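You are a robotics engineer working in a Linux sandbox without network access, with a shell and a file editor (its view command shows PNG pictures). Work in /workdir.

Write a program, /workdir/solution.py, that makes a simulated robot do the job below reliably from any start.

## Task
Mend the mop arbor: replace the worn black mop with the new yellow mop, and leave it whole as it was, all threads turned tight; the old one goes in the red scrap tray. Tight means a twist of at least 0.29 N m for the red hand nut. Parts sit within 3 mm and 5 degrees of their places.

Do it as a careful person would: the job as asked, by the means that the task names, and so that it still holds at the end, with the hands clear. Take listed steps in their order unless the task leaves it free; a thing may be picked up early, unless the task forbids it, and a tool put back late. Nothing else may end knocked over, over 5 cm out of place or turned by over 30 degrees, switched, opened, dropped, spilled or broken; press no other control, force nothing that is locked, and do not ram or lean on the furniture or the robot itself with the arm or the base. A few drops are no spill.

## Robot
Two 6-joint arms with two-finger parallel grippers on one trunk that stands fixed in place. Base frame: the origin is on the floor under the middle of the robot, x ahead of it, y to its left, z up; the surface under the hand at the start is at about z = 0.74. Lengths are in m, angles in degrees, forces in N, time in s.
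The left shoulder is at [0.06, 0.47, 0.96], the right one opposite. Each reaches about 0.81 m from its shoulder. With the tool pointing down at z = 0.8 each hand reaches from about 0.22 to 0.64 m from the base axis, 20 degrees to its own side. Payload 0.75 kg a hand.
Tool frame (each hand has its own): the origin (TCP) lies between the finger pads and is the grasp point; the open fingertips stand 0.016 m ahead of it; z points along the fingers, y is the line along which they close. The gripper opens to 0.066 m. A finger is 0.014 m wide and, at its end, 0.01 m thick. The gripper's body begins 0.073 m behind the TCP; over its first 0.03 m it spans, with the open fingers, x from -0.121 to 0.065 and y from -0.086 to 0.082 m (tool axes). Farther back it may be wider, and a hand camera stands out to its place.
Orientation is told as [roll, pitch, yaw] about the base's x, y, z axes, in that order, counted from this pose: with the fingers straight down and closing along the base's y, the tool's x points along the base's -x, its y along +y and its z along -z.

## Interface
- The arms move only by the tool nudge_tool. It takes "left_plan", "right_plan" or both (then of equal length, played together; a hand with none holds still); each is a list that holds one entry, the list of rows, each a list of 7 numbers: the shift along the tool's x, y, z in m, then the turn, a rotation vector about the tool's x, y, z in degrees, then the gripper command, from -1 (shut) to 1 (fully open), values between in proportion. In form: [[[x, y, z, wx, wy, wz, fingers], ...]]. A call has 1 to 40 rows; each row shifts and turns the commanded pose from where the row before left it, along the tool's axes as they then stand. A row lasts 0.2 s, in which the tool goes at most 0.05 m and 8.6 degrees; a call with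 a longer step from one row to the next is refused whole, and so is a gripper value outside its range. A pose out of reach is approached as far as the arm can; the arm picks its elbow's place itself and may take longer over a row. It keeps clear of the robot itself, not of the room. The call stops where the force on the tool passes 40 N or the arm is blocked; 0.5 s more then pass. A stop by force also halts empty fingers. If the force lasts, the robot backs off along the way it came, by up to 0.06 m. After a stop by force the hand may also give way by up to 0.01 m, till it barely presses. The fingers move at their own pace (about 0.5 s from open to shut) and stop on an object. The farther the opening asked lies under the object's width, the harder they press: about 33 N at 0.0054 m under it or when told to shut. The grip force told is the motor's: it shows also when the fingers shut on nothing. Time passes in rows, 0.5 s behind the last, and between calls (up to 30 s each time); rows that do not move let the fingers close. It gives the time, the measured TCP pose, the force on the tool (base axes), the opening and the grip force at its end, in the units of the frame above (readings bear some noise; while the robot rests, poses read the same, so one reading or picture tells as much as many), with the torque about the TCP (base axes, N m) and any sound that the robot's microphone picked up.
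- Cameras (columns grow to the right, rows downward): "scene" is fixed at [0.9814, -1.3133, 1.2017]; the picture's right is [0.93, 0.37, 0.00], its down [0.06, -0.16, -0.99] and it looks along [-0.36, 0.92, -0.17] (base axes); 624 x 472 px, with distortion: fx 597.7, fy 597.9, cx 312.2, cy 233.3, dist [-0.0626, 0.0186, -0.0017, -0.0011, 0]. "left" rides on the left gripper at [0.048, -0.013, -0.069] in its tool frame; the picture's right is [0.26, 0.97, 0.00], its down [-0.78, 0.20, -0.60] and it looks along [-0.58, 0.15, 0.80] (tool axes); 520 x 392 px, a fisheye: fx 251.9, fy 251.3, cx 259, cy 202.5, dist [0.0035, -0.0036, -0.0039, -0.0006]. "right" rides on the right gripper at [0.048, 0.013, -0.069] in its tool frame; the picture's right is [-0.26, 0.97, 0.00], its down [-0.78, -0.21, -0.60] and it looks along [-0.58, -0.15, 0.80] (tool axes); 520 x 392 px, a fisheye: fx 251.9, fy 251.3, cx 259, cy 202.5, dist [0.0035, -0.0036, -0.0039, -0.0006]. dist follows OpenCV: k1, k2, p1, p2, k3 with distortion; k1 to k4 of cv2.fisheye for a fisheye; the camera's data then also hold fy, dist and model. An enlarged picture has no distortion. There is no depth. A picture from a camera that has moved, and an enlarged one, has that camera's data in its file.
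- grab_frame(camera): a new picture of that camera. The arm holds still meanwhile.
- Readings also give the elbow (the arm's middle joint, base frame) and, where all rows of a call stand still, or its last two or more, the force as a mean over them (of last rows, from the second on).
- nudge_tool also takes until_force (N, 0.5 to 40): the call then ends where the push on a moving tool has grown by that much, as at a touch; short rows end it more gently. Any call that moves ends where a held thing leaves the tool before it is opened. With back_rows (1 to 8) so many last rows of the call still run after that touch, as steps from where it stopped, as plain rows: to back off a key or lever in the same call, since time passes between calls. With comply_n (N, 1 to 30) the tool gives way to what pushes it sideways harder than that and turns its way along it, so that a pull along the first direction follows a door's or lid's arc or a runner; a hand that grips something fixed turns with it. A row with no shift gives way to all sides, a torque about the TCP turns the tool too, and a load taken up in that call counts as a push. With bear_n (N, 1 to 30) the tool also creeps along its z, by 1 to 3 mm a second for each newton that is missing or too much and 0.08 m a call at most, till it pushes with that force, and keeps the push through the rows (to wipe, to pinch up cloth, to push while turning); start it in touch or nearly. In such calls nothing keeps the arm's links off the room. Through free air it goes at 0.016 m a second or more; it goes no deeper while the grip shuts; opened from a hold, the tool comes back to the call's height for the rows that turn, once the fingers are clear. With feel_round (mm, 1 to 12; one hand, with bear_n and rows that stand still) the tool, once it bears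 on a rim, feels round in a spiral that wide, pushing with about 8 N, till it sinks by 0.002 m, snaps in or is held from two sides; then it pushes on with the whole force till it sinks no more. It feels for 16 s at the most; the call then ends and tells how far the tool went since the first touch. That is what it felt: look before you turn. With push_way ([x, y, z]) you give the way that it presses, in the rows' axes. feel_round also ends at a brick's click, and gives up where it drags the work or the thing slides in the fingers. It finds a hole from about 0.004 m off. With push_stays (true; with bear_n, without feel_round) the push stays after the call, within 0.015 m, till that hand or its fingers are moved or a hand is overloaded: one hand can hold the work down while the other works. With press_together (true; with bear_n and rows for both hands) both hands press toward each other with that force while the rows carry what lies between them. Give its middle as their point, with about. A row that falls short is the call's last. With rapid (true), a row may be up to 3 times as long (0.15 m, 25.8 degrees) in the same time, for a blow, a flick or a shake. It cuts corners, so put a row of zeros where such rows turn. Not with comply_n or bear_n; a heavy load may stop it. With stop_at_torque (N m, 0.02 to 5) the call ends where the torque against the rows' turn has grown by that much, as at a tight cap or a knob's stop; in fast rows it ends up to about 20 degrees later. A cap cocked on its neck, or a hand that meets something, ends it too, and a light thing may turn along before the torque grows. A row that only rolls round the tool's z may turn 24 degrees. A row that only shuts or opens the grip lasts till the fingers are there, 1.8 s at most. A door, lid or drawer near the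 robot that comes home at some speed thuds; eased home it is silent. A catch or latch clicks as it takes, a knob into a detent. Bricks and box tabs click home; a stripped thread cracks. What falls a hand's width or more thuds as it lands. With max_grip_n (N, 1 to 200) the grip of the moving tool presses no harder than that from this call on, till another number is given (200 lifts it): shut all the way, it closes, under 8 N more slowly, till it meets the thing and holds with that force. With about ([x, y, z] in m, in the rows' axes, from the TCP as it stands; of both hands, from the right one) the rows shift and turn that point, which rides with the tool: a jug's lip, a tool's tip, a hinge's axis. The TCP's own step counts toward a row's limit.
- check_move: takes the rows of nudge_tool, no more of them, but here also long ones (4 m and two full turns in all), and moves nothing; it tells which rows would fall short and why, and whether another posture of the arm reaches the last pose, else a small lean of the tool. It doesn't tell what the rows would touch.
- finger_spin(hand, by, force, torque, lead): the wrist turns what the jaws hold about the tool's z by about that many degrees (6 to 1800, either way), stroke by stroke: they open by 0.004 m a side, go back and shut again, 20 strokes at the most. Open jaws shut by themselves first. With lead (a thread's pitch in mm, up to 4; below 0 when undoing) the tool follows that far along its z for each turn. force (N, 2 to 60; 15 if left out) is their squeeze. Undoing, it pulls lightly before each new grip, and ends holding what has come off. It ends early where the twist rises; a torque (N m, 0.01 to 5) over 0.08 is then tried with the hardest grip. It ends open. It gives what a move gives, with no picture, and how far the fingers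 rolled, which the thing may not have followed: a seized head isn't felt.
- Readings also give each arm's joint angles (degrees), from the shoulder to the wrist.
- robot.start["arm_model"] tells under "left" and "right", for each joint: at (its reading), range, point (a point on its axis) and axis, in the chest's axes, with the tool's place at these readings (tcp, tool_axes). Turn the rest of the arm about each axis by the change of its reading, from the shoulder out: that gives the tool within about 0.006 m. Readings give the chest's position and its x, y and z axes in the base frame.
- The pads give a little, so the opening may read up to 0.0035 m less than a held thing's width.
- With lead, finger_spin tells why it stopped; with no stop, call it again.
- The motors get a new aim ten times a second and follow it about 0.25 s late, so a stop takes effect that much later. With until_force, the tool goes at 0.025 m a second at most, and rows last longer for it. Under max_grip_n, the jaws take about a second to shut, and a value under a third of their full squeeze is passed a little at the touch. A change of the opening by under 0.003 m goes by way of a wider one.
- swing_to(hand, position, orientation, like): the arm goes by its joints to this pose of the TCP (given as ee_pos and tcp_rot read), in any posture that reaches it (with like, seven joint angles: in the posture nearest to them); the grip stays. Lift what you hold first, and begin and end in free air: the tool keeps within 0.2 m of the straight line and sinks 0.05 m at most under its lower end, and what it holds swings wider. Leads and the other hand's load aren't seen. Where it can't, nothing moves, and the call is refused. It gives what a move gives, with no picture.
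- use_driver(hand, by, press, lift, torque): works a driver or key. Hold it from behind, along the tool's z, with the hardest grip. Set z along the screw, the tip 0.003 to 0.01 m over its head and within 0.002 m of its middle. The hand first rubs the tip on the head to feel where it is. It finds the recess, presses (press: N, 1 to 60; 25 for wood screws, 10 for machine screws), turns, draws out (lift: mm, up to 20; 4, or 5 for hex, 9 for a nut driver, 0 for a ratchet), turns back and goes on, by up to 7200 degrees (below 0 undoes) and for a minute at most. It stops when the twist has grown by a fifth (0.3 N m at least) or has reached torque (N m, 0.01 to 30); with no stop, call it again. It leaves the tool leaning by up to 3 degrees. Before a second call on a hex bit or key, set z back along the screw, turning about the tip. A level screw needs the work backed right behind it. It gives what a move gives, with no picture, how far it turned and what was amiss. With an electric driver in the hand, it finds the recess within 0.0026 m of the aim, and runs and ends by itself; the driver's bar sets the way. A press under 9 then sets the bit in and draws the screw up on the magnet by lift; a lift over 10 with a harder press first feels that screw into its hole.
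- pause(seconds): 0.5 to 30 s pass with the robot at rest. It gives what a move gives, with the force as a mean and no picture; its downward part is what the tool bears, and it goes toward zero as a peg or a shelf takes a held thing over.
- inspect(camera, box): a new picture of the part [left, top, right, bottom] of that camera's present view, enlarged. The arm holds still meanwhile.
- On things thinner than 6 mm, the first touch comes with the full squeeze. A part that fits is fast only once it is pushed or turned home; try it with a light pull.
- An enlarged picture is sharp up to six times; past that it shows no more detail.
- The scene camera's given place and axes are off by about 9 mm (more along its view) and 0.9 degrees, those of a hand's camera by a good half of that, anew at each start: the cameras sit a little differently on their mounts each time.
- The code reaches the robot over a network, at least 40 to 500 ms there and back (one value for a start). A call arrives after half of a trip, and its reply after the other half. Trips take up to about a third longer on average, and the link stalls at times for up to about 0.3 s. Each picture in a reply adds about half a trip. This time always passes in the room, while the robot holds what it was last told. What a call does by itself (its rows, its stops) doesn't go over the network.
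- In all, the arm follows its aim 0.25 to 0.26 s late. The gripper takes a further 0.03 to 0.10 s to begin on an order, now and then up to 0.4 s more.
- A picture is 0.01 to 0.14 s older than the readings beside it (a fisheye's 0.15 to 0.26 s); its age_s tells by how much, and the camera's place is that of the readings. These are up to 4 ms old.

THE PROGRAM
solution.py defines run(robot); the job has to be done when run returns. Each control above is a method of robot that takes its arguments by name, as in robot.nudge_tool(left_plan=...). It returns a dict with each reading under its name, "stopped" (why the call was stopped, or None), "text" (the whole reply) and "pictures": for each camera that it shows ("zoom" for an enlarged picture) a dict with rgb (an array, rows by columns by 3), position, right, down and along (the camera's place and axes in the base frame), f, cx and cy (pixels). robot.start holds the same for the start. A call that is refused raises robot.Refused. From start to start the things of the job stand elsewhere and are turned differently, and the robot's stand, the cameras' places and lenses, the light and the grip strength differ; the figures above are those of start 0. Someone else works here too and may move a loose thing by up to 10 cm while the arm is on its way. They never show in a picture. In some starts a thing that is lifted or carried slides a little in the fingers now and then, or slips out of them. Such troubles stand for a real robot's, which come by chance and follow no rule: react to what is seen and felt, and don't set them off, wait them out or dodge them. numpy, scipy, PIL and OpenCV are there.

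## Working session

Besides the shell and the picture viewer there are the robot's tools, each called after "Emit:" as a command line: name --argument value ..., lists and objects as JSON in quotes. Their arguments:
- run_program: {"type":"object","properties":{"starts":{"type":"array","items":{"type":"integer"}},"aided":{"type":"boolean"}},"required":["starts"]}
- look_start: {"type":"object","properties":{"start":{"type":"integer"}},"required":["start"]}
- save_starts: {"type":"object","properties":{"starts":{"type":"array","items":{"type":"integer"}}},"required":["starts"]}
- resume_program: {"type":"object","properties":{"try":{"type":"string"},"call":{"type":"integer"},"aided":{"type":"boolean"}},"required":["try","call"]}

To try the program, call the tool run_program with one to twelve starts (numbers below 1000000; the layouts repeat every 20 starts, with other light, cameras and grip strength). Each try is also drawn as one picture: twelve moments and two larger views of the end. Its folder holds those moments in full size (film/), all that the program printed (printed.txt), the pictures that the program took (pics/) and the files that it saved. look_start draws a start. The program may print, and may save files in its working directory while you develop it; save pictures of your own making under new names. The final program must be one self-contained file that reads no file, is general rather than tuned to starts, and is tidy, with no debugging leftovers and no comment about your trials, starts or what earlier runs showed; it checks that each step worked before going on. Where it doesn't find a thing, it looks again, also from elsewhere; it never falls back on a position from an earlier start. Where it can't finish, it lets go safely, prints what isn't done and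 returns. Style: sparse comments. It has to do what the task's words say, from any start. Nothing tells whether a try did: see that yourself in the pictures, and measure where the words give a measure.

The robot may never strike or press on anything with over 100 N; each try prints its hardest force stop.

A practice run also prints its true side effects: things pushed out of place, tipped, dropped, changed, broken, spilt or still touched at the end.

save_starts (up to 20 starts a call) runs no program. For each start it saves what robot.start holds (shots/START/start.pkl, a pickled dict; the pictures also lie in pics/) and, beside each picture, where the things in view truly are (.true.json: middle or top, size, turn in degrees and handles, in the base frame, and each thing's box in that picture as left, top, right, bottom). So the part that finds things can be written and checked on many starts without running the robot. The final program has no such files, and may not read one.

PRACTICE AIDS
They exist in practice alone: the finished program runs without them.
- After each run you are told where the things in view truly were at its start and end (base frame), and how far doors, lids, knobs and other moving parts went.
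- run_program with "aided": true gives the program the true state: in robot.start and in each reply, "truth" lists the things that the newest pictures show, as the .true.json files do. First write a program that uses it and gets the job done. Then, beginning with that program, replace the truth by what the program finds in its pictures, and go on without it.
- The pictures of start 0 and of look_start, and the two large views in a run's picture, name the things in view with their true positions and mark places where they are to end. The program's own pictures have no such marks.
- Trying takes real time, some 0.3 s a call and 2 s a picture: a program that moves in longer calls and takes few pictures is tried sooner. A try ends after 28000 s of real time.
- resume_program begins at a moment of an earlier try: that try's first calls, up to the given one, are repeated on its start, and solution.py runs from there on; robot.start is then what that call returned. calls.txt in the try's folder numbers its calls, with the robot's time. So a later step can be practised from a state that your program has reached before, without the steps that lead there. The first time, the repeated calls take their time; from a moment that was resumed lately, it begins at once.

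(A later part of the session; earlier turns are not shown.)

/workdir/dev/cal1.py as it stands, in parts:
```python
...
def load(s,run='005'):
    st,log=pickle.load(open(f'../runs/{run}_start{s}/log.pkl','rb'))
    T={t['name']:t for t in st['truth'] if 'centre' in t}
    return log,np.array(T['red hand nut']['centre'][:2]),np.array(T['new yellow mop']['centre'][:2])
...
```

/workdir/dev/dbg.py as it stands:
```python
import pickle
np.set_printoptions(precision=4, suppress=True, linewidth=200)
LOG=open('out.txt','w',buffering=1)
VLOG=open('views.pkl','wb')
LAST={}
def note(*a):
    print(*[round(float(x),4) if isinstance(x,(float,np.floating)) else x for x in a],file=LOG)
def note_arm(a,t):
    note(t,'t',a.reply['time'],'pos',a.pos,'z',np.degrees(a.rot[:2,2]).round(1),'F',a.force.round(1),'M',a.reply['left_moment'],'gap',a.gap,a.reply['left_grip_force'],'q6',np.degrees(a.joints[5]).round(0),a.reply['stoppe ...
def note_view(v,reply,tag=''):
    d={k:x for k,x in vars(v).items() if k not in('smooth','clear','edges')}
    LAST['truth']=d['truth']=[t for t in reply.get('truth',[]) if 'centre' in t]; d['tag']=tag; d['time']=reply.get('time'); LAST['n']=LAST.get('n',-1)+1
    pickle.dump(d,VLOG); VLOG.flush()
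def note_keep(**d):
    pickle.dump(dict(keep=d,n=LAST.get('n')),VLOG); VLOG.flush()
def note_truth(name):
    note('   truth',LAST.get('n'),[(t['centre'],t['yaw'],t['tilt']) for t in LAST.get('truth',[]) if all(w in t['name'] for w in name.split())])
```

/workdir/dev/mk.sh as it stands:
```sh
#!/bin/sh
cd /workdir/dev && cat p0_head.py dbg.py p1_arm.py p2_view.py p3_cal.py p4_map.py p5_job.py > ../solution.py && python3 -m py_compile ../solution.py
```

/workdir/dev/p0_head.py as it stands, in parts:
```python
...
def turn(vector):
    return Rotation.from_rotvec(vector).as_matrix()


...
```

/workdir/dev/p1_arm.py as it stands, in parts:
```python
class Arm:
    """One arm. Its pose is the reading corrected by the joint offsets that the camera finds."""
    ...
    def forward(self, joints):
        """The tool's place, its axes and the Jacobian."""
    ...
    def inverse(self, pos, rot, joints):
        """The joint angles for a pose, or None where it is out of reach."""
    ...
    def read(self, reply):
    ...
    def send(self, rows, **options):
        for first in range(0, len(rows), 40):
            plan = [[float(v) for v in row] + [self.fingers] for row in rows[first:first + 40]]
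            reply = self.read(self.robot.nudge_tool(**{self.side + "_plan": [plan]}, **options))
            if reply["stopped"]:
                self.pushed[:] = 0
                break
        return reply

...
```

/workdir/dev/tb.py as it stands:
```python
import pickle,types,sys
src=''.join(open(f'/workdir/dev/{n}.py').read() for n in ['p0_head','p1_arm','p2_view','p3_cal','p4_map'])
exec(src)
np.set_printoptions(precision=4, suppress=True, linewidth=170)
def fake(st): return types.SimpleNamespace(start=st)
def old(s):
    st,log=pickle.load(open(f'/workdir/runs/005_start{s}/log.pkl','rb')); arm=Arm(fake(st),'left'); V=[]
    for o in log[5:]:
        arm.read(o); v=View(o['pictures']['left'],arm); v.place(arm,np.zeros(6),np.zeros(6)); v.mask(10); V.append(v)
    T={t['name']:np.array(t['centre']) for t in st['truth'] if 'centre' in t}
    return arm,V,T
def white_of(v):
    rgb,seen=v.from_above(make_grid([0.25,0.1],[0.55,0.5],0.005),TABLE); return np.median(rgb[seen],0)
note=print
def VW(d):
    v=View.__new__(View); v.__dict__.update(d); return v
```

View /workdir/runs/013_start8/film.png

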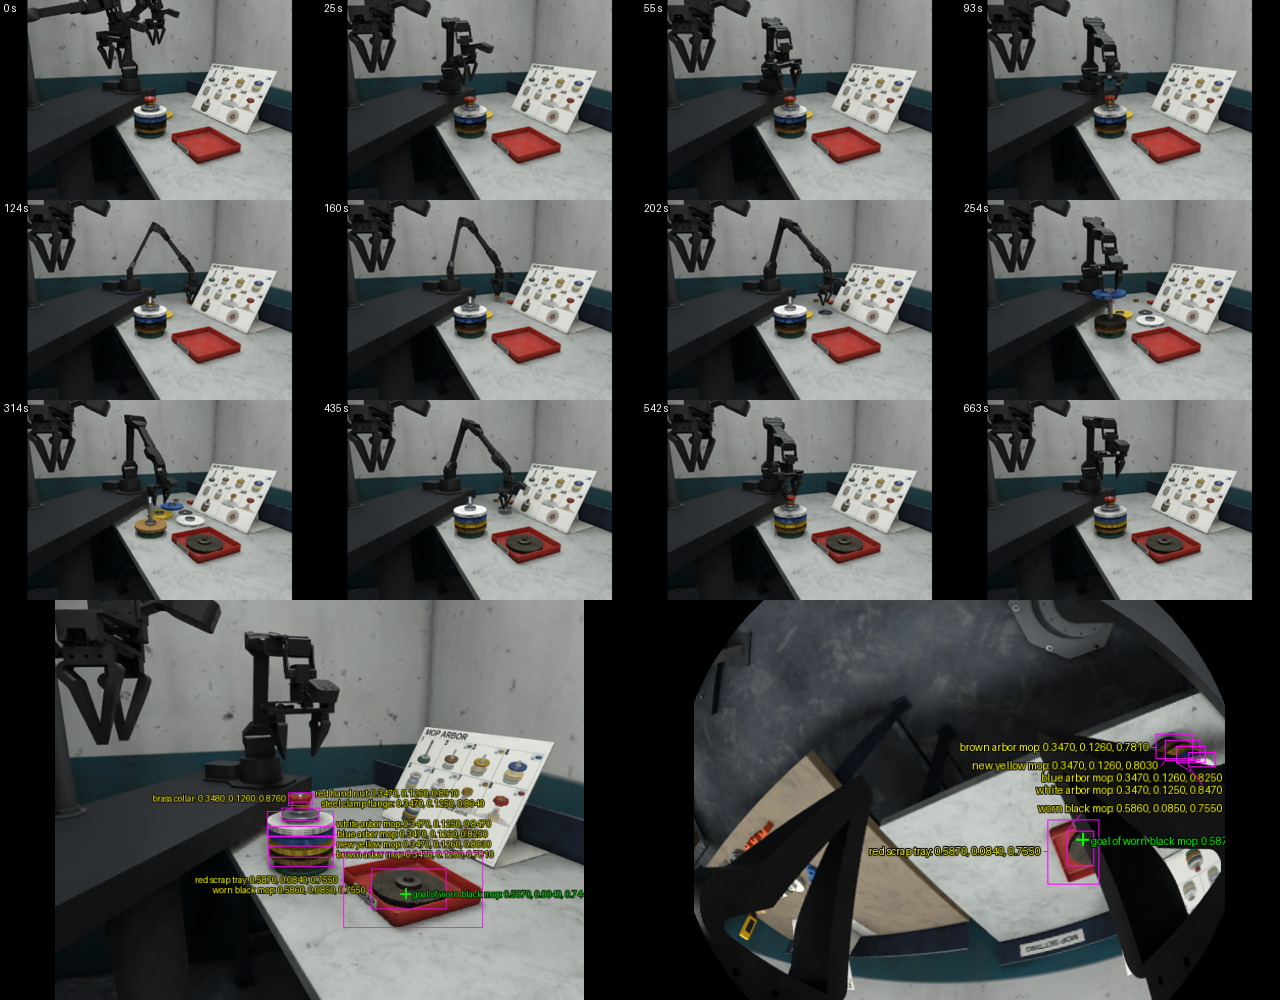

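```bash
cd /workdir/runs/013_start8 && grep 'torque grew' out.txt; grep '^down\|^held\|^above' out.txt | cut -c1-150 | head -40; du -sh . ; df -h /workdir | tail -1
```

```text
turned t 641.5 pos [0.3533 0.1375 0.8993] z [ 0.2 -1.1] F [-2.7  5.6 -0.9] M [-0.52, 0.06, -0.47] gap 0.0508 33.2 q6 29.0 stopped in row 21 (left hand): the torque grew by the amount asked; the commanded pose is now the measured one 
above collar t 143.1 pos [0.3557 0.1358 0.898 ] z [-0.  -0.4] F [ 6.6 -6.1 -1.9] M [0.03, 0.11, 0.03] gap 0.0662 0.1 q6 0.0  
down t 144.4 pos [0.3575 0.135  0.8927] z [ 0.9 -0.4] F [ 1.6 -1.   3.6] M [0.07, 0.09, -0.11] gap 0.0662 0.1 q6 1.0  
held (array([ 0.0043, -0.001 ,  0.0239]), array([-0.0141,  0.0073, -0.9999]))
above clamp flange t 180.2 pos [0.3558 0.136  0.8869] z [-0.1  0.1] F [-1.  -0.3  2.8] M [0.06, 0.09, -0.02] gap 0.0655 0.1 q6 1.0  
down t 181.5 pos [0.3564 0.1347 0.8779] z [-0.  -0.1] F [ 0.9 -2.2  3.3] M [0.03, 0.07, -0.01] gap 0.0655 0.1 q6 1.0  
held (array([ 0.0034, -0.0007,  0.0209]), array([-0.0019,  0.0006, -1.    ]))
above white mop t 214.1 pos [0.3552 0.136  0.8731] z [0.4 0.1] F [ 2.6 -2.4  2.9] M [0.09, 0.01, 0.12] gap 0.0658 0.0 q6 1.0  
down t 215.4 pos [0.3542 0.1343 0.8643] z [-0.2  0. ] F [ 0.1 -0.9  3.7] M [0.13, 0.02, 0.07] gap 0.0658 0.0 q6 0.0  
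held (array([0.0023, 0.0005, 0.0294]), array([ 0.0018, -0.0045, -1.    ]))
above blue mop t 246.5 pos [0.3559 0.1362 0.8514] z [-0.1  0.3] F [ 2.2 -0.2  3. ] M [0.07, 0.06, -0.07] gap 0.0662 0.0 q6 1.0  
down t 247.8 pos [0.3552 0.1352 0.8402] z [-0.2  0.2] F [ 1.3 -0.6  3.9] M [0.13, -0.01, -0.11] gap 0.0662 0.1 q6 1.0  
held (array([0.0019, 0.0007, 0.0276]), array([ 0.0043,  0.0001, -1.    ]))
above black mop t 281.9 pos [0.3521 0.1392 0.8315] z [ 14.  -16.2] F [ 0.2 -1.5  3.1] M [0.09, 0.07, 0.05] gap 0.066 0.0 q6 -0.0  
down t 283.1 pos [0.3539 0.1381 0.8239] z [ 14.4 -16.5] F [-0.9  2.4  8.2] M [-0.22, -0.24, -0.04] gap 0.066 0.0 q6 -0.0  
held (array([ 0.0125, -0.0002,  0.0313]), array([-0.3833,  0.0001, -0.9236]))
above yellow mop t 316.2 pos [0.3067 0.355  0.7788] z [ 0.  -0.2] F [ 1.5 -1.2  3.9] M [0.08, 0.07, -0.01] gap 0.066 0.0 q6 0.0  
down t 317.5 pos [0.3069 0.3556 0.7659] z [-0. -0.] F [ 0.9 -0.3  3.4] M [0.01, 0.0, -0.03] gap 0.066 0.1 q6 1.0  
held (array([ 0.0009, -0.0005,  0.0275]), array([ 0.005 ,  0.0012, -1.    ]))
above blue mop t 354.5 pos [0.3139 0.5372 0.7778] z [0.3 0.2] F [1.6 1.3 3.3] M [-0.07, 0.09, -0.01] gap 0.066 0.2 q6 1.0  
down t 355.8 pos [0.3123 0.5367 0.7659] z [-0.2 -0.1] F [-0.9 -1.2  3.1] M [0.02, 0.11, 0.07] gap 0.066 0.1 q6 0.0  
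held (array([0.0005, 0.0005, 0.0276]), array([ 0.0055, -0.0004, -1.    ]))
above white mop t 392.2 pos [0.4819 0.3271 0.7788] z [ 0.1 -0.2] F [ 2.5 -0.6  3.4] M [0.01, 0.1, 0.12] gap 0.066 0.1 q6 1.0  
down t 393.5 pos [0.4809 0.3282 0.7651] z [-0.3  0.1] F [-2.4 -0.2  3.7] M [-0.03, 0.11, 0.01] gap 0.066 0.2 q6 0.0  
held (array([0.0006, 0.0004, 0.0266]), array([ 0.0047,  0.0008, -1.    ]))
above clamp flange t 430.0 pos [0.4239 0.4523 0.77  ] z [0.4 0. ] F [ 1.8 -0.1  1.6] M [-0.01, 0.1, 0.06] gap 0.066 0.0 q6 1.0  
down t 431.2 pos [0.4209 0.4528 0.758 ] z [-0.8  0.2] F [-8.1 -1.1  3.8] M [-0.02, 0.12, 0.14] gap 0.066 0.0 q6 0.0  
held (array([0.001, 0.   , 0.02 ]), array([ 0.0071,  0.0021, -1.    ]))
above collar t 471.4 pos [0.2986 0.6651 0.7701] z [0.3 0. ] F [2.1 1.  3.8] M [-0.01, 0.06, 0.05] gap 0.0661 0.0 q6 -0.0  
down t 472.7 pos [0.2963 0.665  0.7557] z [-0.6 -0.1] F [-5.1 -3.8  3.4] M [-0.07, 0.07, -0.01] gap 0.0661 0.1 q6 1.0  
held (array([ 0.0004, -0.0012,  0.0171]), array([ 0.0089,  0.009 , -0.9999]))
above hand nut t 512.4 pos [0.402  0.6485 0.77  ] z [ 0.1 -0.1] F [1.2 1.9 3.5] M [-0.04, 0.12, -0.12] gap 0.066 0.0 q6 1.0  
down t 513.6 pos [0.4017 0.6477 0.7584] z [ 0.  -0.2] F [1.3 0.5 3.6] M [-0.02, 0.12, 0.09] gap 0.066 0.1 q6 0.0  
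held (array([0.0016, 0.0012, 0.0196]), array([ 0.0015, -0.0036, -1.    ]))
85M	.
/dev/vda        252G  1.8G   80G   3% /
```

```bash
cd /workdir/dev && cat >> dbg.py <<'E'
SLOG=open('sends.pkl','wb')
def note_send(a,rows,options,reply):
    if a.side=='left':
        pickle.dump(dict(rows=np.array(rows),options=options,q=a.joints.copy(),pos=a.read_pos,rot=a.read_rot,F=a.force,M=reply['left_moment'],stopped=reply['stopped'],t=reply['time'],gap=a.gap,fingers=a.fingers,text=reply['text']),SLOG); SLOG.flush()
E
python3 - <<'E'
s=open('p1_arm.py').read()
s=s.replace('''**options))
            if reply["stopped"]:''','''**options))
            note_send(self, plan, options, reply)
            if reply["stopped"]:''')
open('p1_arm.py','w').write(s)
E
./mk.sh
```

```text
(no output)
```

Emit:
run_program --starts '[0,1,2,3,4,5,6,7]' --aided true

```text
start 0: the program ran to its end; ended at 700 s after 452 calls; force stops 1, the hardest at 40 N; side effects: none; picture: runs/014_start0/film.png
truly, at the start (base frame, m): brown arbor mop middle [0.347, 0.126, 0.781], turned -45.0 degrees; new yellow mop middle [0.302, 0.445, 0.751], turned -168.0 degrees; blue arbor mop middle [0.347, 0.126, 0.825], turned -45.0 degrees; white arbor mop middle [0.347, 0.126, 0.847], turned -45.0 degrees; steel clamp flange middle [0.347, 0.126, 0.864], turned -45.0 degrees; brass collar middle [0.347, 0.126, 0.876], turned -45.0 degrees; red hand nut middle [0.347, 0.126, 0.891], turned -45.0 degrees; worn black mop middle [0.347, 0.126, 0.803], turned -45.0 degrees; red scrap tray top [0.587, 0.084, 0.744], turned -45.0 degrees; red scrap tray middle [0.587, 0.084, 0.755], turned -45.0 degrees
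truly, at the end (base frame, m): brown arbor mop middle [0.346, 0.126, 0.781], turned -45.0 degrees; new yellow mop middle [0.347, 0.126, 0.803], turned 147.0 degrees; blue arbor mop middle [0.347, 0.126, 0.825], turned -45.0 degrees; white arbor mop middle [0.346, 0.126, 0.847], turned -40.0 degrees; steel clamp flange middle [0.425, -0.089, 0.746], turned 87.0 degrees; brass collar middle [0.346, 0.126, 0.864], turned -41.0 degrees; red hand nut middle [0.347, 0.126, 0.891], turned -137.0 degrees; worn black mop middle [0.585, 0.084, 0.755], turned -31.0 degrees; red scrap tray top [0.587, 0.084, 0.744], turned -45.0 degrees; red scrap tray middle [0.587, 0.084, 0.755], turned -45.0 degrees

start 1: the program ran to its end; ended at 621 s after 467 calls; force stops 8, the hardest at 59 N; side effects: none; picture: runs/014_start1/film.png
truly, at the start (base frame, m): brown arbor mop middle [0.347, 0.126, 0.781], turned -45.0 degrees; new yellow mop middle [0.288, 0.3, 0.751], turned 120.0 degrees; blue arbor mop middle [0.347, 0.126, 0.825], turned -45.0 degrees; white arbor mop middle [0.347, 0.126, 0.847], turned -45.0 degrees; steel clamp flange middle [0.347, 0.126, 0.864], turned -45.0 degrees; brass collar middle [0.347, 0.126, 0.876], turned -45.0 degrees; red hand nut middle [0.347, 0.126, 0.891], turned -45.0 degrees; worn black mop middle [0.347, 0.126, 0.803], turned -45.0 degrees; red scrap tray top [0.587, 0.084, 0.744], turned -45.0 degrees; red scrap tray middle [0.587, 0.084, 0.755], turned -45.0 degrees
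truly, at the end (base frame, m): brown arbor mop middle [0.347, 0.126, 0.781], turned -45.0 degrees; new yellow mop middle [0.346, 0.126, 0.825], turned 107.0 degrees; blue arbor mop middle [0.324, 0.416, 0.751], turned 3.0 degrees; white arbor mop middle [0.346, 0.127, 0.847], turned -37.0 degrees; steel clamp flange middle [0.288, 0.57, 0.746], turned 29.0 degrees; brass collar middle [0.347, 0.126, 0.864], turned -38.0 degrees; red hand nut middle [0.347, 0.126, 0.891], turned -139.0 degrees; worn black mop middle [0.347, 0.127, 0.803], turned -41.0 degrees; red scrap tray top [0.587, 0.084, 0.744], turned -45.0 degrees; red scrap tray middle [0.587, 0.084, 0.755], turned -45.0 degrees

start 2: the program crashed; ended at 309 s after 193 calls; force stops 16, the hardest at 58 N; side effects: arbor white is still touched; picture: runs/014_start2/film.png
truly, at the start (base frame, m): brown arbor mop middle [0.347, 0.126, 0.781], turned -45.0 degrees; new yellow mop middle [0.305, 0.416, 0.751], turned -149.0 degrees; blue arbor mop middle [0.347, 0.126, 0.825], turned -45.0 degrees; white arbor mop middle [0.347, 0.126, 0.847], turned -45.0 degrees; steel clamp flange middle [0.347, 0.126, 0.864], turned -45.0 degrees; brass collar middle [0.347, 0.126, 0.876], turned -45.0 degrees; red hand nut middle [0.347, 0.126, 0.891], turned -45.0 degrees; worn black mop middle [0.347, 0.126, 0.803], turned -45.0 degrees; red scrap tray top [0.587, 0.084, 0.744], turned -45.0 degrees; leaflet middle [0.658, 0.448, 0.873], turned -44.0 degrees; red scrap tray middle [0.587, 0.084, 0.755], turned -45.0 degrees
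truly, at the end (base frame, m): brown arbor mop middle [0.347, 0.126, 0.781], turned -45.0 degrees; new yellow mop middle [0.305, 0.416, 0.751], turned -149.0 degrees; blue arbor mop middle [0.347, 0.126, 0.825], turned -46.0 degrees; white arbor mop middle [0.347, 0.13, 0.929], turned -45.0 degrees; steel clamp flange middle [0.491, 0.305, 0.746], turned -6.0 degrees; brass collar middle [0.463, 0.66, 0.746], turned 31.0 degrees; red hand nut middle [0.368, 0.305, 0.749], turned -117.0 degrees; worn black mop middle [0.347, 0.125, 0.803], turned -45.0 degrees; red scrap tray top [0.587, 0.084, 0.744], turned -45.0 degrees; red scrap tray middle [0.587, 0.084, 0.755], turned -45.0 degrees
Traceback (most recent call last):
  File "solution.py", line 716, in run
    j.put_down(BLACK,at(j.tray[0],j.table+TRAY_FLOOR),hand_axes(j.yaw_at(j.tray[0]),22))
    ~~~~~~~~~~^^^^^^^^^^^^^^^^^^^^^^^^^^^^^^^^^^^^^^^^^^^^^^^^^^^^^^^^^^^^^^^^^^^^^^^^^^
  File "solution.py", line 656, in put_down
    self.travel(pos + 0.03 * Z, rot)
    ~~~~~~~~~~~^^^^^^^^^^^^^^^^^^^^^
  File "solution.py", line 626, in travel
    arm.move(at(pos, high), rot, 0.025)
    ~~~~~~~~^^^^^^^^^^^^^^^^^^^^^^^^^^^
  File "solution.py", line 201, in move
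    return self.send(self.rows_through(self.line(pos, self.rot if rot is None else rot, stride)), **options)
                                       ~~~~~~~~~^^^^^^^^^^^^^^^^^^^^^^^^^^^^^^^^^^^^^^^^^^^^^^^
  File "solution.py", line 196, in line
    raise Trouble("a pose is out of reach")
<run_path>.Trouble: a pose is out of reach

start 3: the program ran to its end; ended at 597 s after 446 calls; force stops 0; side effects: none; picture: runs/014_start3/film.png
truly, at the start (base frame, m): brown arbor mop middle [0.347, 0.176, 0.781], turned -45.0 degrees; new yellow mop middle [0.316, 0.401, 0.751], turned 146.0 degrees; blue arbor mop middle [0.347, 0.176, 0.825], turned -45.0 degrees; white arbor mop middle [0.347, 0.176, 0.847], turned -45.0 degrees; steel clamp flange middle [0.347, 0.176, 0.864], turned -45.0 degrees; brass collar middle [0.347, 0.176, 0.876], turned -45.0 degrees; red hand nut middle [0.347, 0.176, 0.891], turned -45.0 degrees; worn black mop middle [0.347, 0.176, 0.803], turned -45.0 degrees; red scrap tray top [0.587, 0.134, 0.744], turned -45.0 degrees; leaflet middle [0.667, 0.497, 0.873], turned -45.0 degrees
truly, at the end (base frame, m): brown arbor mop middle [0.347, 0.176, 0.781], turned -45.0 degrees; new yellow mop middle [0.347, 0.176, 0.803], turned 115.0 degrees; blue arbor mop middle [0.347, 0.176, 0.825], turned -45.0 degrees; white arbor mop middle [0.347, 0.175, 0.847], turned -45.0 degrees; steel clamp flange middle [0.347, 0.175, 0.864], turned -45.0 degrees; brass collar middle [0.347, 0.176, 0.876], turned -45.0 degrees; red hand nut middle [0.347, 0.176, 0.891], turned -171.0 degrees; worn black mop middle [0.585, 0.134, 0.755], turned -31.0 degrees; red scrap tray top [0.587, 0.134, 0.744], turned -45.0 degrees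; red scrap tray middle [0.587, 0.134, 0.755], turned -45.0 degrees

start 4: the program ran to its end; ended at 615 s after 390 calls; force stops 0; side effects: none; picture: runs/014_start4/film.png
truly, at the start (base frame, m): brown arbor mop middle [0.347, 0.176, 0.781], turned -45.0 degrees; new yellow mop middle [0.286, 0.357, 0.751], turned -11.0 degrees; blue arbor mop middle [0.347, 0.176, 0.825], turned -45.0 degrees; white arbor mop middle [0.347, 0.176, 0.847], turned -45.0 degrees; steel clamp flange middle [0.347, 0.176, 0.864], turned -45.0 degrees; brass collar middle [0.347, 0.176, 0.876], turned -45.0 degrees; red hand nut middle [0.347, 0.176, 0.891], turned -45.0 degrees; worn black mop middle [0.347, 0.176, 0.803], turned -45.0 degrees; red scrap tray top [0.587, 0.134, 0.744], turned -45.0 degrees; leaflet middle [0.637, 0.509, 0.873], turned -43.0 degrees
truly, at the end (base frame, m): brown arbor mop middle [0.346, 0.176, 0.781], turned -45.0 degrees; new yellow mop middle [0.347, 0.176, 0.803], turned -30.0 degrees; blue arbor mop middle [0.348, 0.176, 0.825], turned -45.0 degrees; white arbor mop middle [0.346, 0.175, 0.847], turned -42.0 degrees; steel clamp flange middle [0.347, 0.176, 0.864], turned -46.0 degrees; brass collar middle [0.347, 0.177, 0.876], turned -32.0 degrees; red hand nut middle [0.395, 0.412, 0.749], turned -10.0 degrees; worn black mop middle [0.583, 0.133, 0.755], turned -32.0 degrees; red scrap tray top [0.589, 0.133, 0.744], turned -45.0 degrees; red scrap tray middle [0.589, 0.133, 0.755], turned -45.0 degrees

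start 5: the program ran to its end; ended at 630 s after 447 calls; force stops 0; side effects: none; picture: runs/014_start5/film.png
truly, at the start (base frame, m): brown arbor mop middle [0.347, 0.126, 0.781], turned -45.0 degrees; new yellow mop middle [0.313, 0.351, 0.751], turned -74.0 degrees; blue arbor mop middle [0.347, 0.126, 0.825], turned -45.0 degrees; white arbor mop middle [0.347, 0.126, 0.847], turned -45.0 degrees; steel clamp flange middle [0.347, 0.126, 0.864], turned -45.0 degrees; brass collar middle [0.347, 0.126, 0.876], turned -45.0 degrees; red hand nut middle [0.347, 0.126, 0.891], turned -45.0 degrees; worn black mop middle [0.347, 0.126, 0.803], turned -45.0 degrees; red scrap tray top [0.587, 0.084, 0.744], turned -45.0 degrees; leaflet middle [0.665, 0.445, 0.873], turned -44.0 degrees; red scrap tray middle [0.587, 0.084, 0.755], turned -45.0 degrees
truly, at the end (base frame, m): brown arbor mop middle [0.347, 0.127, 0.781], turned -44.0 degrees; new yellow mop middle [0.346, 0.126, 0.803], turned -99.0 degrees; blue arbor mop middle [0.346, 0.126, 0.825], turned -42.0 degrees; white arbor mop middle [0.347, 0.126, 0.847], turned -46.0 degrees; steel clamp flange middle [0.347, 0.127, 0.864], turned -43.0 degrees; brass collar middle [0.347, 0.125, 0.876], turned -44.0 degrees; red hand nut middle [0.347, 0.126, 0.891], turned -174.0 degrees; worn black mop middle [0.583, 0.086, 0.755], turned -31.0 degrees; red scrap tray top [0.587, 0.084, 0.744], turned -45.0 degrees; red scrap tray middle [0.587, 0.084, 0.755], turned -45.0 degrees

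start 6: the program ran to its end; ended at 604 s after 436 calls; force stops 12, the hardest at 56 N; side effects: arbor yellow is still touched; picture: runs/014_start6/film.png
truly, at the start (base frame, m): brown arbor mop middle [0.347, 0.126, 0.781], turned -45.0 degrees; new yellow mop middle [0.289, 0.321, 0.751], turned 102.0 degrees; blue arbor mop middle [0.347, 0.126, 0.825], turned -45.0 degrees; white arbor mop middle [0.347, 0.126, 0.847], turned -45.0 degrees; steel clamp flange middle [0.347, 0.126, 0.864], turned -45.0 degrees; brass collar middle [0.347, 0.126, 0.876], turned -45.0 degrees; red hand nut middle [0.347, 0.126, 0.891], turned -45.0 degrees; worn black mop middle [0.347, 0.126, 0.803], turned -45.0 degrees; red scrap tray top [0.587, 0.084, 0.744], turned -45.0 degrees; leaflet middle [0.667, 0.447, 0.873], turned -45.0 degrees; red scrap tray middle [0.587, 0.084, 0.755], turned -45.0 degrees
truly, at the end (base frame, m): brown arbor mop middle [0.347, 0.126, 0.781], turned -45.0 degrees; new yellow mop middle [0.214, -0.031, 0.061], turned -131.0 degrees; blue arbor mop middle [0.584, 0.083, 0.755], turned -30.0 degrees; white arbor mop middle [0.415, 0.212, 0.789], turned -18.0 degrees; steel clamp flange middle [0.346, 0.126, 0.82], turned -38.0 degrees; brass collar middle [0.346, 0.127, 0.832], turned -41.0 degrees; red hand nut middle [0.347, 0.126, 0.891], turned -135.0 degrees; worn black mop middle [0.347, 0.126, 0.803], turned -45.0 degrees; red scrap tray top [0.587, 0.084, 0.744], turned -45.0 degrees; red scrap tray middle [0.587, 0.084, 0.755], turned -45.0 degrees

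start 7: the program ran to its end; ended at 683 s after 443 calls; force stops 3, the hardest at 52 N; side effects: none; picture: runs/014_start7/film.png
truly, at the start (base frame, m): brown arbor mop middle [0.347, 0.126, 0.781], turned -45.0 degrees; new yellow mop middle [0.297, 0.28, 0.751], turned -112.0 degrees; blue arbor mop middle [0.347, 0.126, 0.825], turned -45.0 degrees; white arbor mop middle [0.347, 0.126, 0.847], turned -45.0 degrees; steel clamp flange middle [0.347, 0.126, 0.864], turned -45.0 degrees; brass collar middle [0.347, 0.126, 0.876], turned -45.0 degrees; red hand nut middle [0.347, 0.126, 0.891], turned -45.0 degrees; worn black mop middle [0.347, 0.126, 0.803], turned -45.0 degrees; red scrap tray top [0.587, 0.084, 0.744], turned -45.0 degrees; red scrap tray middle [0.587, 0.084, 0.755], turned -45.0 degrees
truly, at the end (base frame, m): brown arbor mop middle [0.347, 0.126, 0.781], turned -45.0 degrees; new yellow mop middle [0.346, 0.126, 0.803], turned -123.0 degrees; blue arbor mop middle [0.332, 0.405, 0.751], turned 7.0 degrees; white arbor mop middle [0.489, 0.303, 0.751], turned -6.0 degrees; steel clamp flange middle [0.346, 0.126, 0.82], turned -43.0 degrees; brass collar middle [0.347, 0.126, 0.832], turned -44.0 degrees; red hand nut middle [0.347, 0.126, 0.891], turned -135.0 degrees; worn black mop middle [0.588, 0.083, 0.755], turned -31.0 degrees; red scrap tray top [0.588, 0.083, 0.744], turned -45.0 degrees; red scrap tray middle [0.588, 0.083, 0.755], turned -45.0 degrees
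```

```bash
cd /workdir/runs && cat > ../dev/brief.py <<'E'
import sys,re
for l in open(sys.argv[1]):
    l=l.rstrip()
    l=re.sub(r' M \[.*?\]','',l); l=re.sub(r' q6 \S+','',l); l=re.sub(r'  +',' ',l); l=l.replace('0.','.').replace('[ ','[')
    if len(sys.argv)>2 and re.search(sys.argv[2],l): continue
    print(l[:170])
E
python3 ../dev/brief.py 014_start2/out.txt '^turned|^held|^above|^ foot' | sed -n '1,7p;14,60p'
```

```text
calibrated 17 18 .246 [-. -.1189 -.1245 .2715 1.1738 -2.0904] [6.3768 -3.6709 -8.1705] [.0685 .0202 .1172] [.3433 .1256 .8839] [.3025 .416 .7419]
tray (np.float32(.73793185), array([.582, .084]), np.float64(.7853981633974483))
spot white mop [.486 .306] .0303
spot blue mop [.348 .591] .0304
spot clamp flange [.441 .429] .0213
spot hand nut [.366 .303] .0089
spot collar [.459 .66 ] .0193
pulled t 117.7 pos [.3422 .1241 .9161] z [.7 .1] F [3.9 -4.3 -6.9] gap .051 32.5
lifted t 119.5 pos [.3412 .125 .9524] z [.3 .6] F [1.6 -.7 -4.7] gap .051 32.8
 truth 11 [([.345, .128, .939], 11.0, 0)]
 truth 12 [([.372, .306, .782], -117.0, 1)]
placed t 133.0 pos [.3645 .3046 .7632] z [.1 .3] F [-3.6 1.5 13.5] gap .051 32.9
 truth 13 [([.368, .305, .749], -117.0, 0)]
 truth 14 [([.347, .126, .876], -45.0, 0)]
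down t 149.2 pos [.3436 .1235 .8912] z [-.5 .3] F [.1 .2 2.3] gap .066 .0
gripped t 152.1 pos [.3437 .1235 .8905] z [-.4 .3] F [.2 .2 3.8] gap .035 33.2
lifted t 154.5 pos [.3437 .1249 .9436] z [-.2 .7] F [1.6 -.7 -5. ] gap .035 33.6
 truth 16 [([.347, .127, .93], -45.0, 0)]
 truth 17 [([.464, .661, .778], 31.0, 1)]
placed t 169.4 pos [.4615 .6593 .7611] z [.3 .2] F [-2. -.2 1.2] gap .035 33.3
 truth 18 [([.463, .66, .746], 31.0, 0)]
 truth 19 [([.347, .126, .864], -45.0, 0)]
down t 191.0 pos [.3454 .1227 .885 ] z [.4 -.5] F [.6 -1.3 2.9] gap .066 .0
gripped t 193.8 pos [.345 .1227 .8845] z [.4 -.4] F [-.3 -.2 4. ] gap .0422 32.7
lifted t 195.6 pos [.3437 .1239 .8974] z [. .1] F [1.2 -.8 2.7] gap .0193 32.7 stopped in row 5 (left hand): the held thing left the tool; the commanded pose is now the m
 truth 21 [([.346, .125, .864], -35.0, 0)]
 truth 22 [([.346, .125, .864], -35.0, 0)]
placed t 211.5 pos [.341 .1276 .9001] z [6.5 -15. ] F [.7 -1.4 -1.4] gap .0213 33.0 stopped in row 23 (left hand): the force on the tool passed its limit at 40 N (the rea
 truth 23 [([.346, .125, .864], -35.0, 0)]
 truth 24 [([.347, .126, .847], -45.0, 0)]
down t 225.3 pos [.3447 .1233 .8783] z [.1 -.3] F [-5.7 6.1 19.9] gap .0656 .3 ['stops so far: 5, the hardest at 52 N']
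gripped t 228.1 pos [.3453 .1214 .8785] z [.4 -.5] F [-5.8 6.1 18.7] gap .0423 32.7 ['stops so far: 5, the hardest at 52 N']
lifted t 23.8 pos [.343 .1242 .9275] z [-1.2 1.6] F [1.2 -1.9 -7.1] gap .0423 33.2 ['stops so far: 5, the hardest at 52 N']
 truth 26 [([.347, .126, .847], -45.0, 0)]
 truth 27 [([.347, .126, .847], -45.0, 0)]
placed t 243.1 pos [.4913 .3028 .7794] z [.2 .2] F [1. -.5 1.5] gap .0423 32.6 ['stops so far: 5, the hardest at 52 N']
 truth 28 [([.347, .126, .847], -45.0, 0)]
 truth 29 [([.347, .126, .825], -45.0, 0)]
down t 263.2 pos [.3458 .1225 .8641] z [1.1 -1. ] F [-9.1 1.5 28.4] gap .0661 .1 ['stops so far: 6, the hardest at 52 N']
gripped t 265.8 pos [.3449 .1207 .8648] z [1.1 -1.1] F [-1.6 11.8 28.6] gap .0581 .0 stopped in row 1 (left hand): the force on the tool passed its limit at 40 N (the rea
lifted t 268.5 pos [.3445 .1228 .8953] z [-.3 .7] F [1.3 -1.4 .7] gap .0198 33.1 stopped in row 10 (left hand): the force on the tool passed its limit at 47 N (the readin
 truth 31 [([.347, .126, .825], -46.0, 0)]
 truth 32 [([.347, .126, .825], -46.0, 0)]
placed t 281.1 pos [.341 .1269 .8995] z [7.2 -1.6] F [-1.1 .3 -4. ] gap .0204 33.0 stopped in row 12 (left hand): the force on the tool passed its limit at 40 N (the read
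 truth 33 [([.347, .126, .825], -46.0, 0)]
 truth 34 [([.347, .126, .803], -45.0, 0)]
down t 299.8 pos [.3459 .125 .8661] z [15.6 -18.3] F [1.7 .1 .4] gap .066 .7 stopped in row 6 (left hand): the force on the tool passed its limit at 44 N (the readings ar
gripped t 303.1 pos [.3438 .123 .8661] z [15.6 -18.5] F [1. -1.8 1.5] gap .0489 32.7 ['stops so far: 16, the hardest at 58 N']
lifted t 306.1 pos [.3442 .1262 .9416] z [12.9 -15.9] F [-.7 -1.5 -7. ] gap .0489 32.8 ['stops so far: 16, the hardest at 58 N']
 truth 36 [([.347, .125, .803], -45.0, 0)]
```

```bash
cd /workdir/runs && python3 ../dev/brief.py 014_start6/out.txt '^turned|^held|^above|^ foot' | sed -n '1,1p;14,62p'
```

```text
calibrated 17 17 .2519 [. -.0245 .049 2.7921 2.3169 .4138] [2.722 .0529 -3.4664] [.2152 -.2187 -.0482] [.3321 .1192 .8811] [.2776 .3151 .7391]
pulled t 107.6 pos [.3316 .12 .9109] z [-.4 1.1] F [3.7 -2.2 -9. ] gap .0509 3.3
lifted t 109.2 pos [.3287 .1223 .9521] z [-.3 1. ] F [.9 .3 -5.9] gap .0509 3.5
 truth 11 [([.343, .129, .943], 12.0, 0)]
 truth 12 [([.299, .625, .78], -5.0, 1)]
placed t 123.1 pos [.2918 .6183 .759 ] z [.1 -.1] F [-1.2 -.8 2.8] gap .0506 29.3
 truth 13 [([.297, .622, .749], -5.0, 0)]
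 truth 14 [([.347, .126, .876], -45.0, 0)]
down t 14.7 pos [.336 .1144 .8912] z [.6 -.5] F [.6 -1. 3.3] gap .066 .1
gripped t 142.9 pos [.3353 .1151 .8902] z [.4 -.4] F [-1.8 2. 2.7] gap .0347 29.8
lifted t 144.9 pos [.3344 .1166 .9401] z [-.6 .7] F [.4 -.2 -5.2] gap .0347 29.9
 truth 16 [([.345, .128, .926], -45.0, 1)]
 truth 17 [([.461, .434, .777], 1.0, 0)]
placed t 156.4 pos [.4574 .4243 .7606] z [.2 . ] F [-2. 1.4 11.8] gap .0347 29.7
 truth 18 [([.46, .433, .746], 1.0, 0)]
 truth 19 [([.347, .126, .864], -45.0, 0)]
down t 171.6 pos [.3351 .1175 .8786] z [.1 .1] F [.8 .1 3.1] gap .0655 .0
gripped t 173.8 pos [.3346 .1174 .8781] z [.1 .2] F [-.5 1.1 3.6] gap .0432 3.5
lifted t 176.2 pos [.3312 .1194 .9386] z [-.9 .8] F [-.7 -.4 -7.9] gap .0432 3.4
 truth 21 [([.344, .128, .925], -46.0, 1)]
 truth 22 [([.417, .617, .776], 29.0, 0)]
placed t 188.7 pos [.411 .6103 .7605] z [-.1 -.2] F [-1.4 -4.9 13.5] gap .0431 3.1
 truth 23 [([.413, .62, .746], 29.0, 0)]
 truth 24 [([.347, .126, .847], -45.0, 0)]
down t 205.2 pos [.3326 .1162 .8629] z [-.1 -.1] F [.4 -2. 3.1] gap .0662 .0
gripped t 207.4 pos [.3339 .1173 .8631] z [-.1 -. ] F [-.1 . 5.4] gap .0492 3.4
lifted t 21.2 pos [.3328 .1184 .938 ] z [-1.1 1.1] F [-.1 -.4 -6.5] gap .0492 3.3
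 truth 26 [([.345, .127, .922], -45.0, 2)]
 truth 27 [([.49, .304, .781], -15.0, 1)]
placed t 22.7 pos [.4774 .2987 .7672] z [.2 . ] F [1. .3 12.1] gap .0492 3.0
 truth 28 [([.485, .309, .751], -15.0, 0)]
 truth 29 [([.347, .126, .825], -45.0, 0)]
down t 234.3 pos [.3338 .1183 .8408] z [.2 -.1] F [.9 -2.4 5.1] gap .066 .2
gripped t 236.5 pos [.3339 .118 .8409] z [.2 -.2] F [.2 -1.8 7.6] gap .0492 3.5
lifted t 239.1 pos [.3312 .1209 .8721] z [-1.1 1.4] F [3.9 -5.4 2.1] gap .0196 29.6 stopped in row 10 (left hand): the force on the tool passed its limit at 52 N (the rea
 truth 31 [([.347, .126, .825], -45.0, 0)]
 truth 32 [([.347, .126, .825], -45.0, 0)]
placed t 249.7 pos [.3278 .1242 .8735] z [6.7 -1.1] F [1.6 -2.2 -.7] gap .0204 3.1 stopped in row 12 (left hand): the force on the tool passed its limit at 40 N (the read
 truth 33 [([.347, .126, .825], -45.0, 0)]
 truth 34 [([.347, .126, .803], -45.0, 0)]
down t 265.0 pos [.3322 .1205 .8427] z [14.3 -17.8] F [-.9 -1.2 .1] gap .0658 .1 stopped in row 5 (left hand): the force on the tool passed its limit at 44 N (the reading
gripped t 267.2 pos [.3321 .121 .8428] z [14.3 -17.7] F [-1.8 1.6 .9] gap .0489 29.9 ['stops so far: 8, the hardest at 52 N']
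lifted t 27.5 pos [.3293 .1234 .9369] z [12.6 -16.1] F [-1.3 -1.4 -6.8] gap .0489 29.9 ['stops so far: 8, the hardest at 52 N']
 truth 36 [([.347, .125, .803], -44.0, 0)]
 truth 37 [([.347, .125, .803], -44.0, 0)]
placed t 28.8 pos [.5683 .0737 .792 ] z [17. -13.5] F [-5.7 3.9 1.3] gap .0489 3.5 ['stops so far: 8, the hardest at 52 N']
 truth 38 [([.347, .125, .803], -44.0, 0)]
 truth 39 [([.289, .321, .751], 102.0, 0)]
down t 296.0 pos [.2807 .3125 .7675] z [.1 -.3] F [1.5 -.3 9.8] gap .0661 .1 ['stops so far: 8, the hardest at 52 N']
gripped t 298.2 pos [.2806 .3121 .768 ] z [.2 -.3] F [.2 .7 1.7] gap .0481 3.0 ['stops so far: 8, the hardest at 52 N']
```

```bash
cd /workdir/dev && cat > lag2.py <<'E'
from tb import *
def loadall(p):
    out=[]
    with open(p,'rb') as f:
        while True:
            try: out.append(pickle.load(f))
            except EOFError: return out
def start_of(run):
    for d in loadall(run+'/views.pkl'):
        if 'keep' in d and 'start' in d['keep']: return d['keep']
def track(run):
    K=start_of(run); st=K['start']; arm=Arm(fake(st),'left'); S=loadall(run+'/sends.pkl')
    p,r=arm.read_pos.copy(),arm.read_rot.copy(); q=arm.joints.copy(); out=[]
    c=q.copy()
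    for s in S:
        c0=c
        for row in s['rows']:
            p=p+r@row[:3]; r=r@turn(np.radians(row[3:6]))
        if s['stopped']: break
        c=arm.inverse(p,r,s['q']); J=arm.forward(s['q'])[2]
        out.append((s['t'],np.degrees(c-s['q']),np.degrees(s['q']-q),np.degrees(c-c0),J.T@np.r_[s['F'],s['M']],np.degrees(s['q']),s['gap'],s['pos'])); q=s['q']
    return out
if __name__=='__main__':
    np.set_printoptions(precision=2)
    for s in (3,4,5,0,7):
        o=track(f'/workdir/runs/014_start{s}')
        E=np.array([x[1] for x in o]); DQ=np.array([x[2] for x in o]); T=np.array([x[4] for x in o]); G=np.array([x[6] for x in o])
        print('start',s,len(o))
        for j in range(6):
            up=(DQ[:,j]>0.5)&(G>0.06); dn=(DQ[:,j]<-0.5)&(G>0.06)
            print(' j',j,'e+',np.percentile(E[up,j],[10,50,90]),'e-',np.percentile(E[dn,j],[10,50,90]),'tau+',np.percentile(T[up,j],[10,50,90]),'tau-',np.percentile(T[dn,j],[10,50,90]),'slope',np.polyfit(E[:,j],T[:,j],1)[0].round(2))
E
OMP_NUM_THREADS=1 python3 lag2.py
```

```text
start 3 329
 j 0 e+ [-0.14 -0.05  0.14] e- [-0.57 -0.45 -0.24] tau+ [-0.65 -0.14  0.17] tau- [-0.3   0.1   0.31] slope -0.61
 j 1 e+ [0.03 0.47 1.31] e- [-1.76 -0.91  0.49] tau+ [-1.71 -1.31  0.81] tau- [-0.38  1.92  2.38] slope -1.35
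 j 2 e+ [-0.26  0.61  1.08] e- [-0.79 -0.21  0.86] tau+ [-2.57 -1.36  1.91] tau- [1.32 1.8  3.32] slope -1.82
 j 3 e+ [-0.3   0.44  1.36] e- [-0.95  0.06  1.85] tau+ [-0.17  0.    0.17] tau- [-0.14 -0.06  0.17] slope 0.01
 j 4 e+ [-1.26 -0.6   0.18] e- [-1.42 -0.77 -0.33] tau+ [-0.12  0.09  1.85] tau- [-0.55 -0.2   1.58] slope 0.01
 j 5 e+ [-0.62 -0.03  0.41] e- [-1.09 -0.76 -0.05] tau+ [-0.1  -0.07 -0.02] tau- [-0.02  0.06  0.13] slope -0.09
start 4 56
 j 0 e+ [0.08 0.14 0.19] e- [0.06 0.06 0.06] tau+ [-0.38 -0.14  0.11] tau- [-0.03 -0.03 -0.03] slope -1.08
 j 1 e+ [-0.13  0.12  0.29] e- [-1.25 -0.57  0.09] tau+ [-0.79  0.36  0.57] tau- [-0.49  0.15  0.51] slope -0.7
 j 2 e+ [0.23 0.59 0.83] e- [-0.66 -0.36 -0.13] tau+ [-2.54 -1.04  1.  ] tau- [2.   2.53 2.82] slope -3.97
 j 3 e+ [0.26 0.57 0.77] e- [-0.14  0.48  0.6 ] tau+ [-0.2  -0.08  0.26] tau- [-0.15 -0.04  0.04] slope -0.21
 j 4 e+ [-0.36 -0.18 -0.02] e- [-0.72 -0.35 -0.2 ] tau+ [1.46 1.7  1.95] tau- [-1.6   0.13  1.37] slope 1.49
 j 5 e+ [-0.16 -0.02  0.27] e- [-1.34 -0.91 -0.45] tau+ [-0.14 -0.09 -0.06] tau- [0.05 0.09 0.13] slope -0.15
start 5 330
 j 0 e+ [-0.1   0.1   0.23] e- [-0.61 -0.42 -0.02] tau+ [-0.34 -0.09  0.15] tau- [0.03 0.21 0.36] slope -0.57
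 j 1 e+ [0.07 0.38 0.88] e- [-1.5  -0.77  0.61] tau+ [-1.56 -1.18  0.81] tau- [0.12 1.71 2.19] slope -1.59
 j 2 e+ [-0.67  0.63  0.95] e- [-0.69 -0.19  0.39] tau+ [-1.97 -1.07  2.51] tau- [1.16 1.69 3.23] slope -1.78
 j 3 e+ [-0.73  0.27  0.81] e- [-1.68  0.06  0.63] tau+ [-0.12 -0.01  0.13] tau- [-0.19 -0.05  0.08] slope 0.03
 j 4 e+ [-0.7  -0.25  0.17] e- [-0.85 -0.55 -0.07] tau+ [-0.2   0.05  2.19] tau- [-0.51 -0.1   1.69] slope -0.01
 j 5 e+ [-0.69  0.08  0.87] e- [-1.1  -0.64  0.14] tau+ [-0.13 -0.07 -0.01] tau- [-0.02  0.08  0.13] slope -0.07
start 0 197
 j 0 e+ [0.03 0.26 0.38] e- [-0.71 -0.39  0.05] tau+ [-0.47 -0.2  -0.13] tau- [0.06 0.1  0.28] slope -0.55
 j 1 e+ [-0.13  0.27  0.64] e- [-1.59 -0.79 -0.13] tau+ [-1.66 -0.97  0.84] tau- [0.01 1.53 2.03] slope -1.77
 j 2 e+ [-0.11  0.46  1.06] e- [-0.9  -0.28  0.41] tau+ [-2.01 -0.95  0.8 ] tau- [0.88 1.38 3.14] slope -1.36
 j 3 e+ [-0.78  0.2   0.7 ] e- [-1.39  0.03  0.34] tau+ [-0.05  0.02  0.14] tau- [-0.15 -0.02  0.09] slope -0.0
 j 4 e+ [-0.52 -0.12  0.22] e- [-0.74 -0.39  0.03] tau+ [-0.3   0.05  2.02] tau- [-1.29 -0.11  1.1 ] slope -0.22
 j 5 e+ [-0.39  0.14  0.73] e- [-0.99 -0.48 -0.21] tau+ [-0.12 -0.06  0.02] tau- [0.01 0.08 0.13] slope -0.07
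start 7 136
 j 0 e+ [0.08 0.25 0.33] e- [0.16 0.31 0.46] tau+ [-0.62 -0.25 -0.13] tau- [-0.07  0.01  0.08] slope -0.48
 j 1 e+ [-0.03  0.21  0.43] e- [-1.49 -0.95 -0.25] tau+ [-1.73 -0.89  1.13] tau- [0.08 1.6  2.11] slope -1.51
 j 2 e+ [-0.15  0.57  0.88] e- [-1.03 -0.67 -0.22] tau+ [-2.62 -1.28  2.88] tau- [1.38 3.13 3.56] slope -2.83
 j 3 e+ [-0.1   0.38  0.47] e- [-1.08 -0.01  0.2 ] tau+ [-0.15 -0.02  0.16] tau- [-0.13  0.01  0.1 ] slope -0.04
 j 4 e+ [-0.5  -0.07  0.21] e- [-0.63 -0.3  -0.08] tau+ [-0.1   0.28  2.27] tau- [-1.44 -0.22  1.91] slope 0.0
 j 5 e+ [-0.23  0.15  0.58] e- [-0.72 -0.35  0.07] tau+ [-0.1  -0.06 -0.02] tau- [0.05 0.09 0.14] slope -0.07
```

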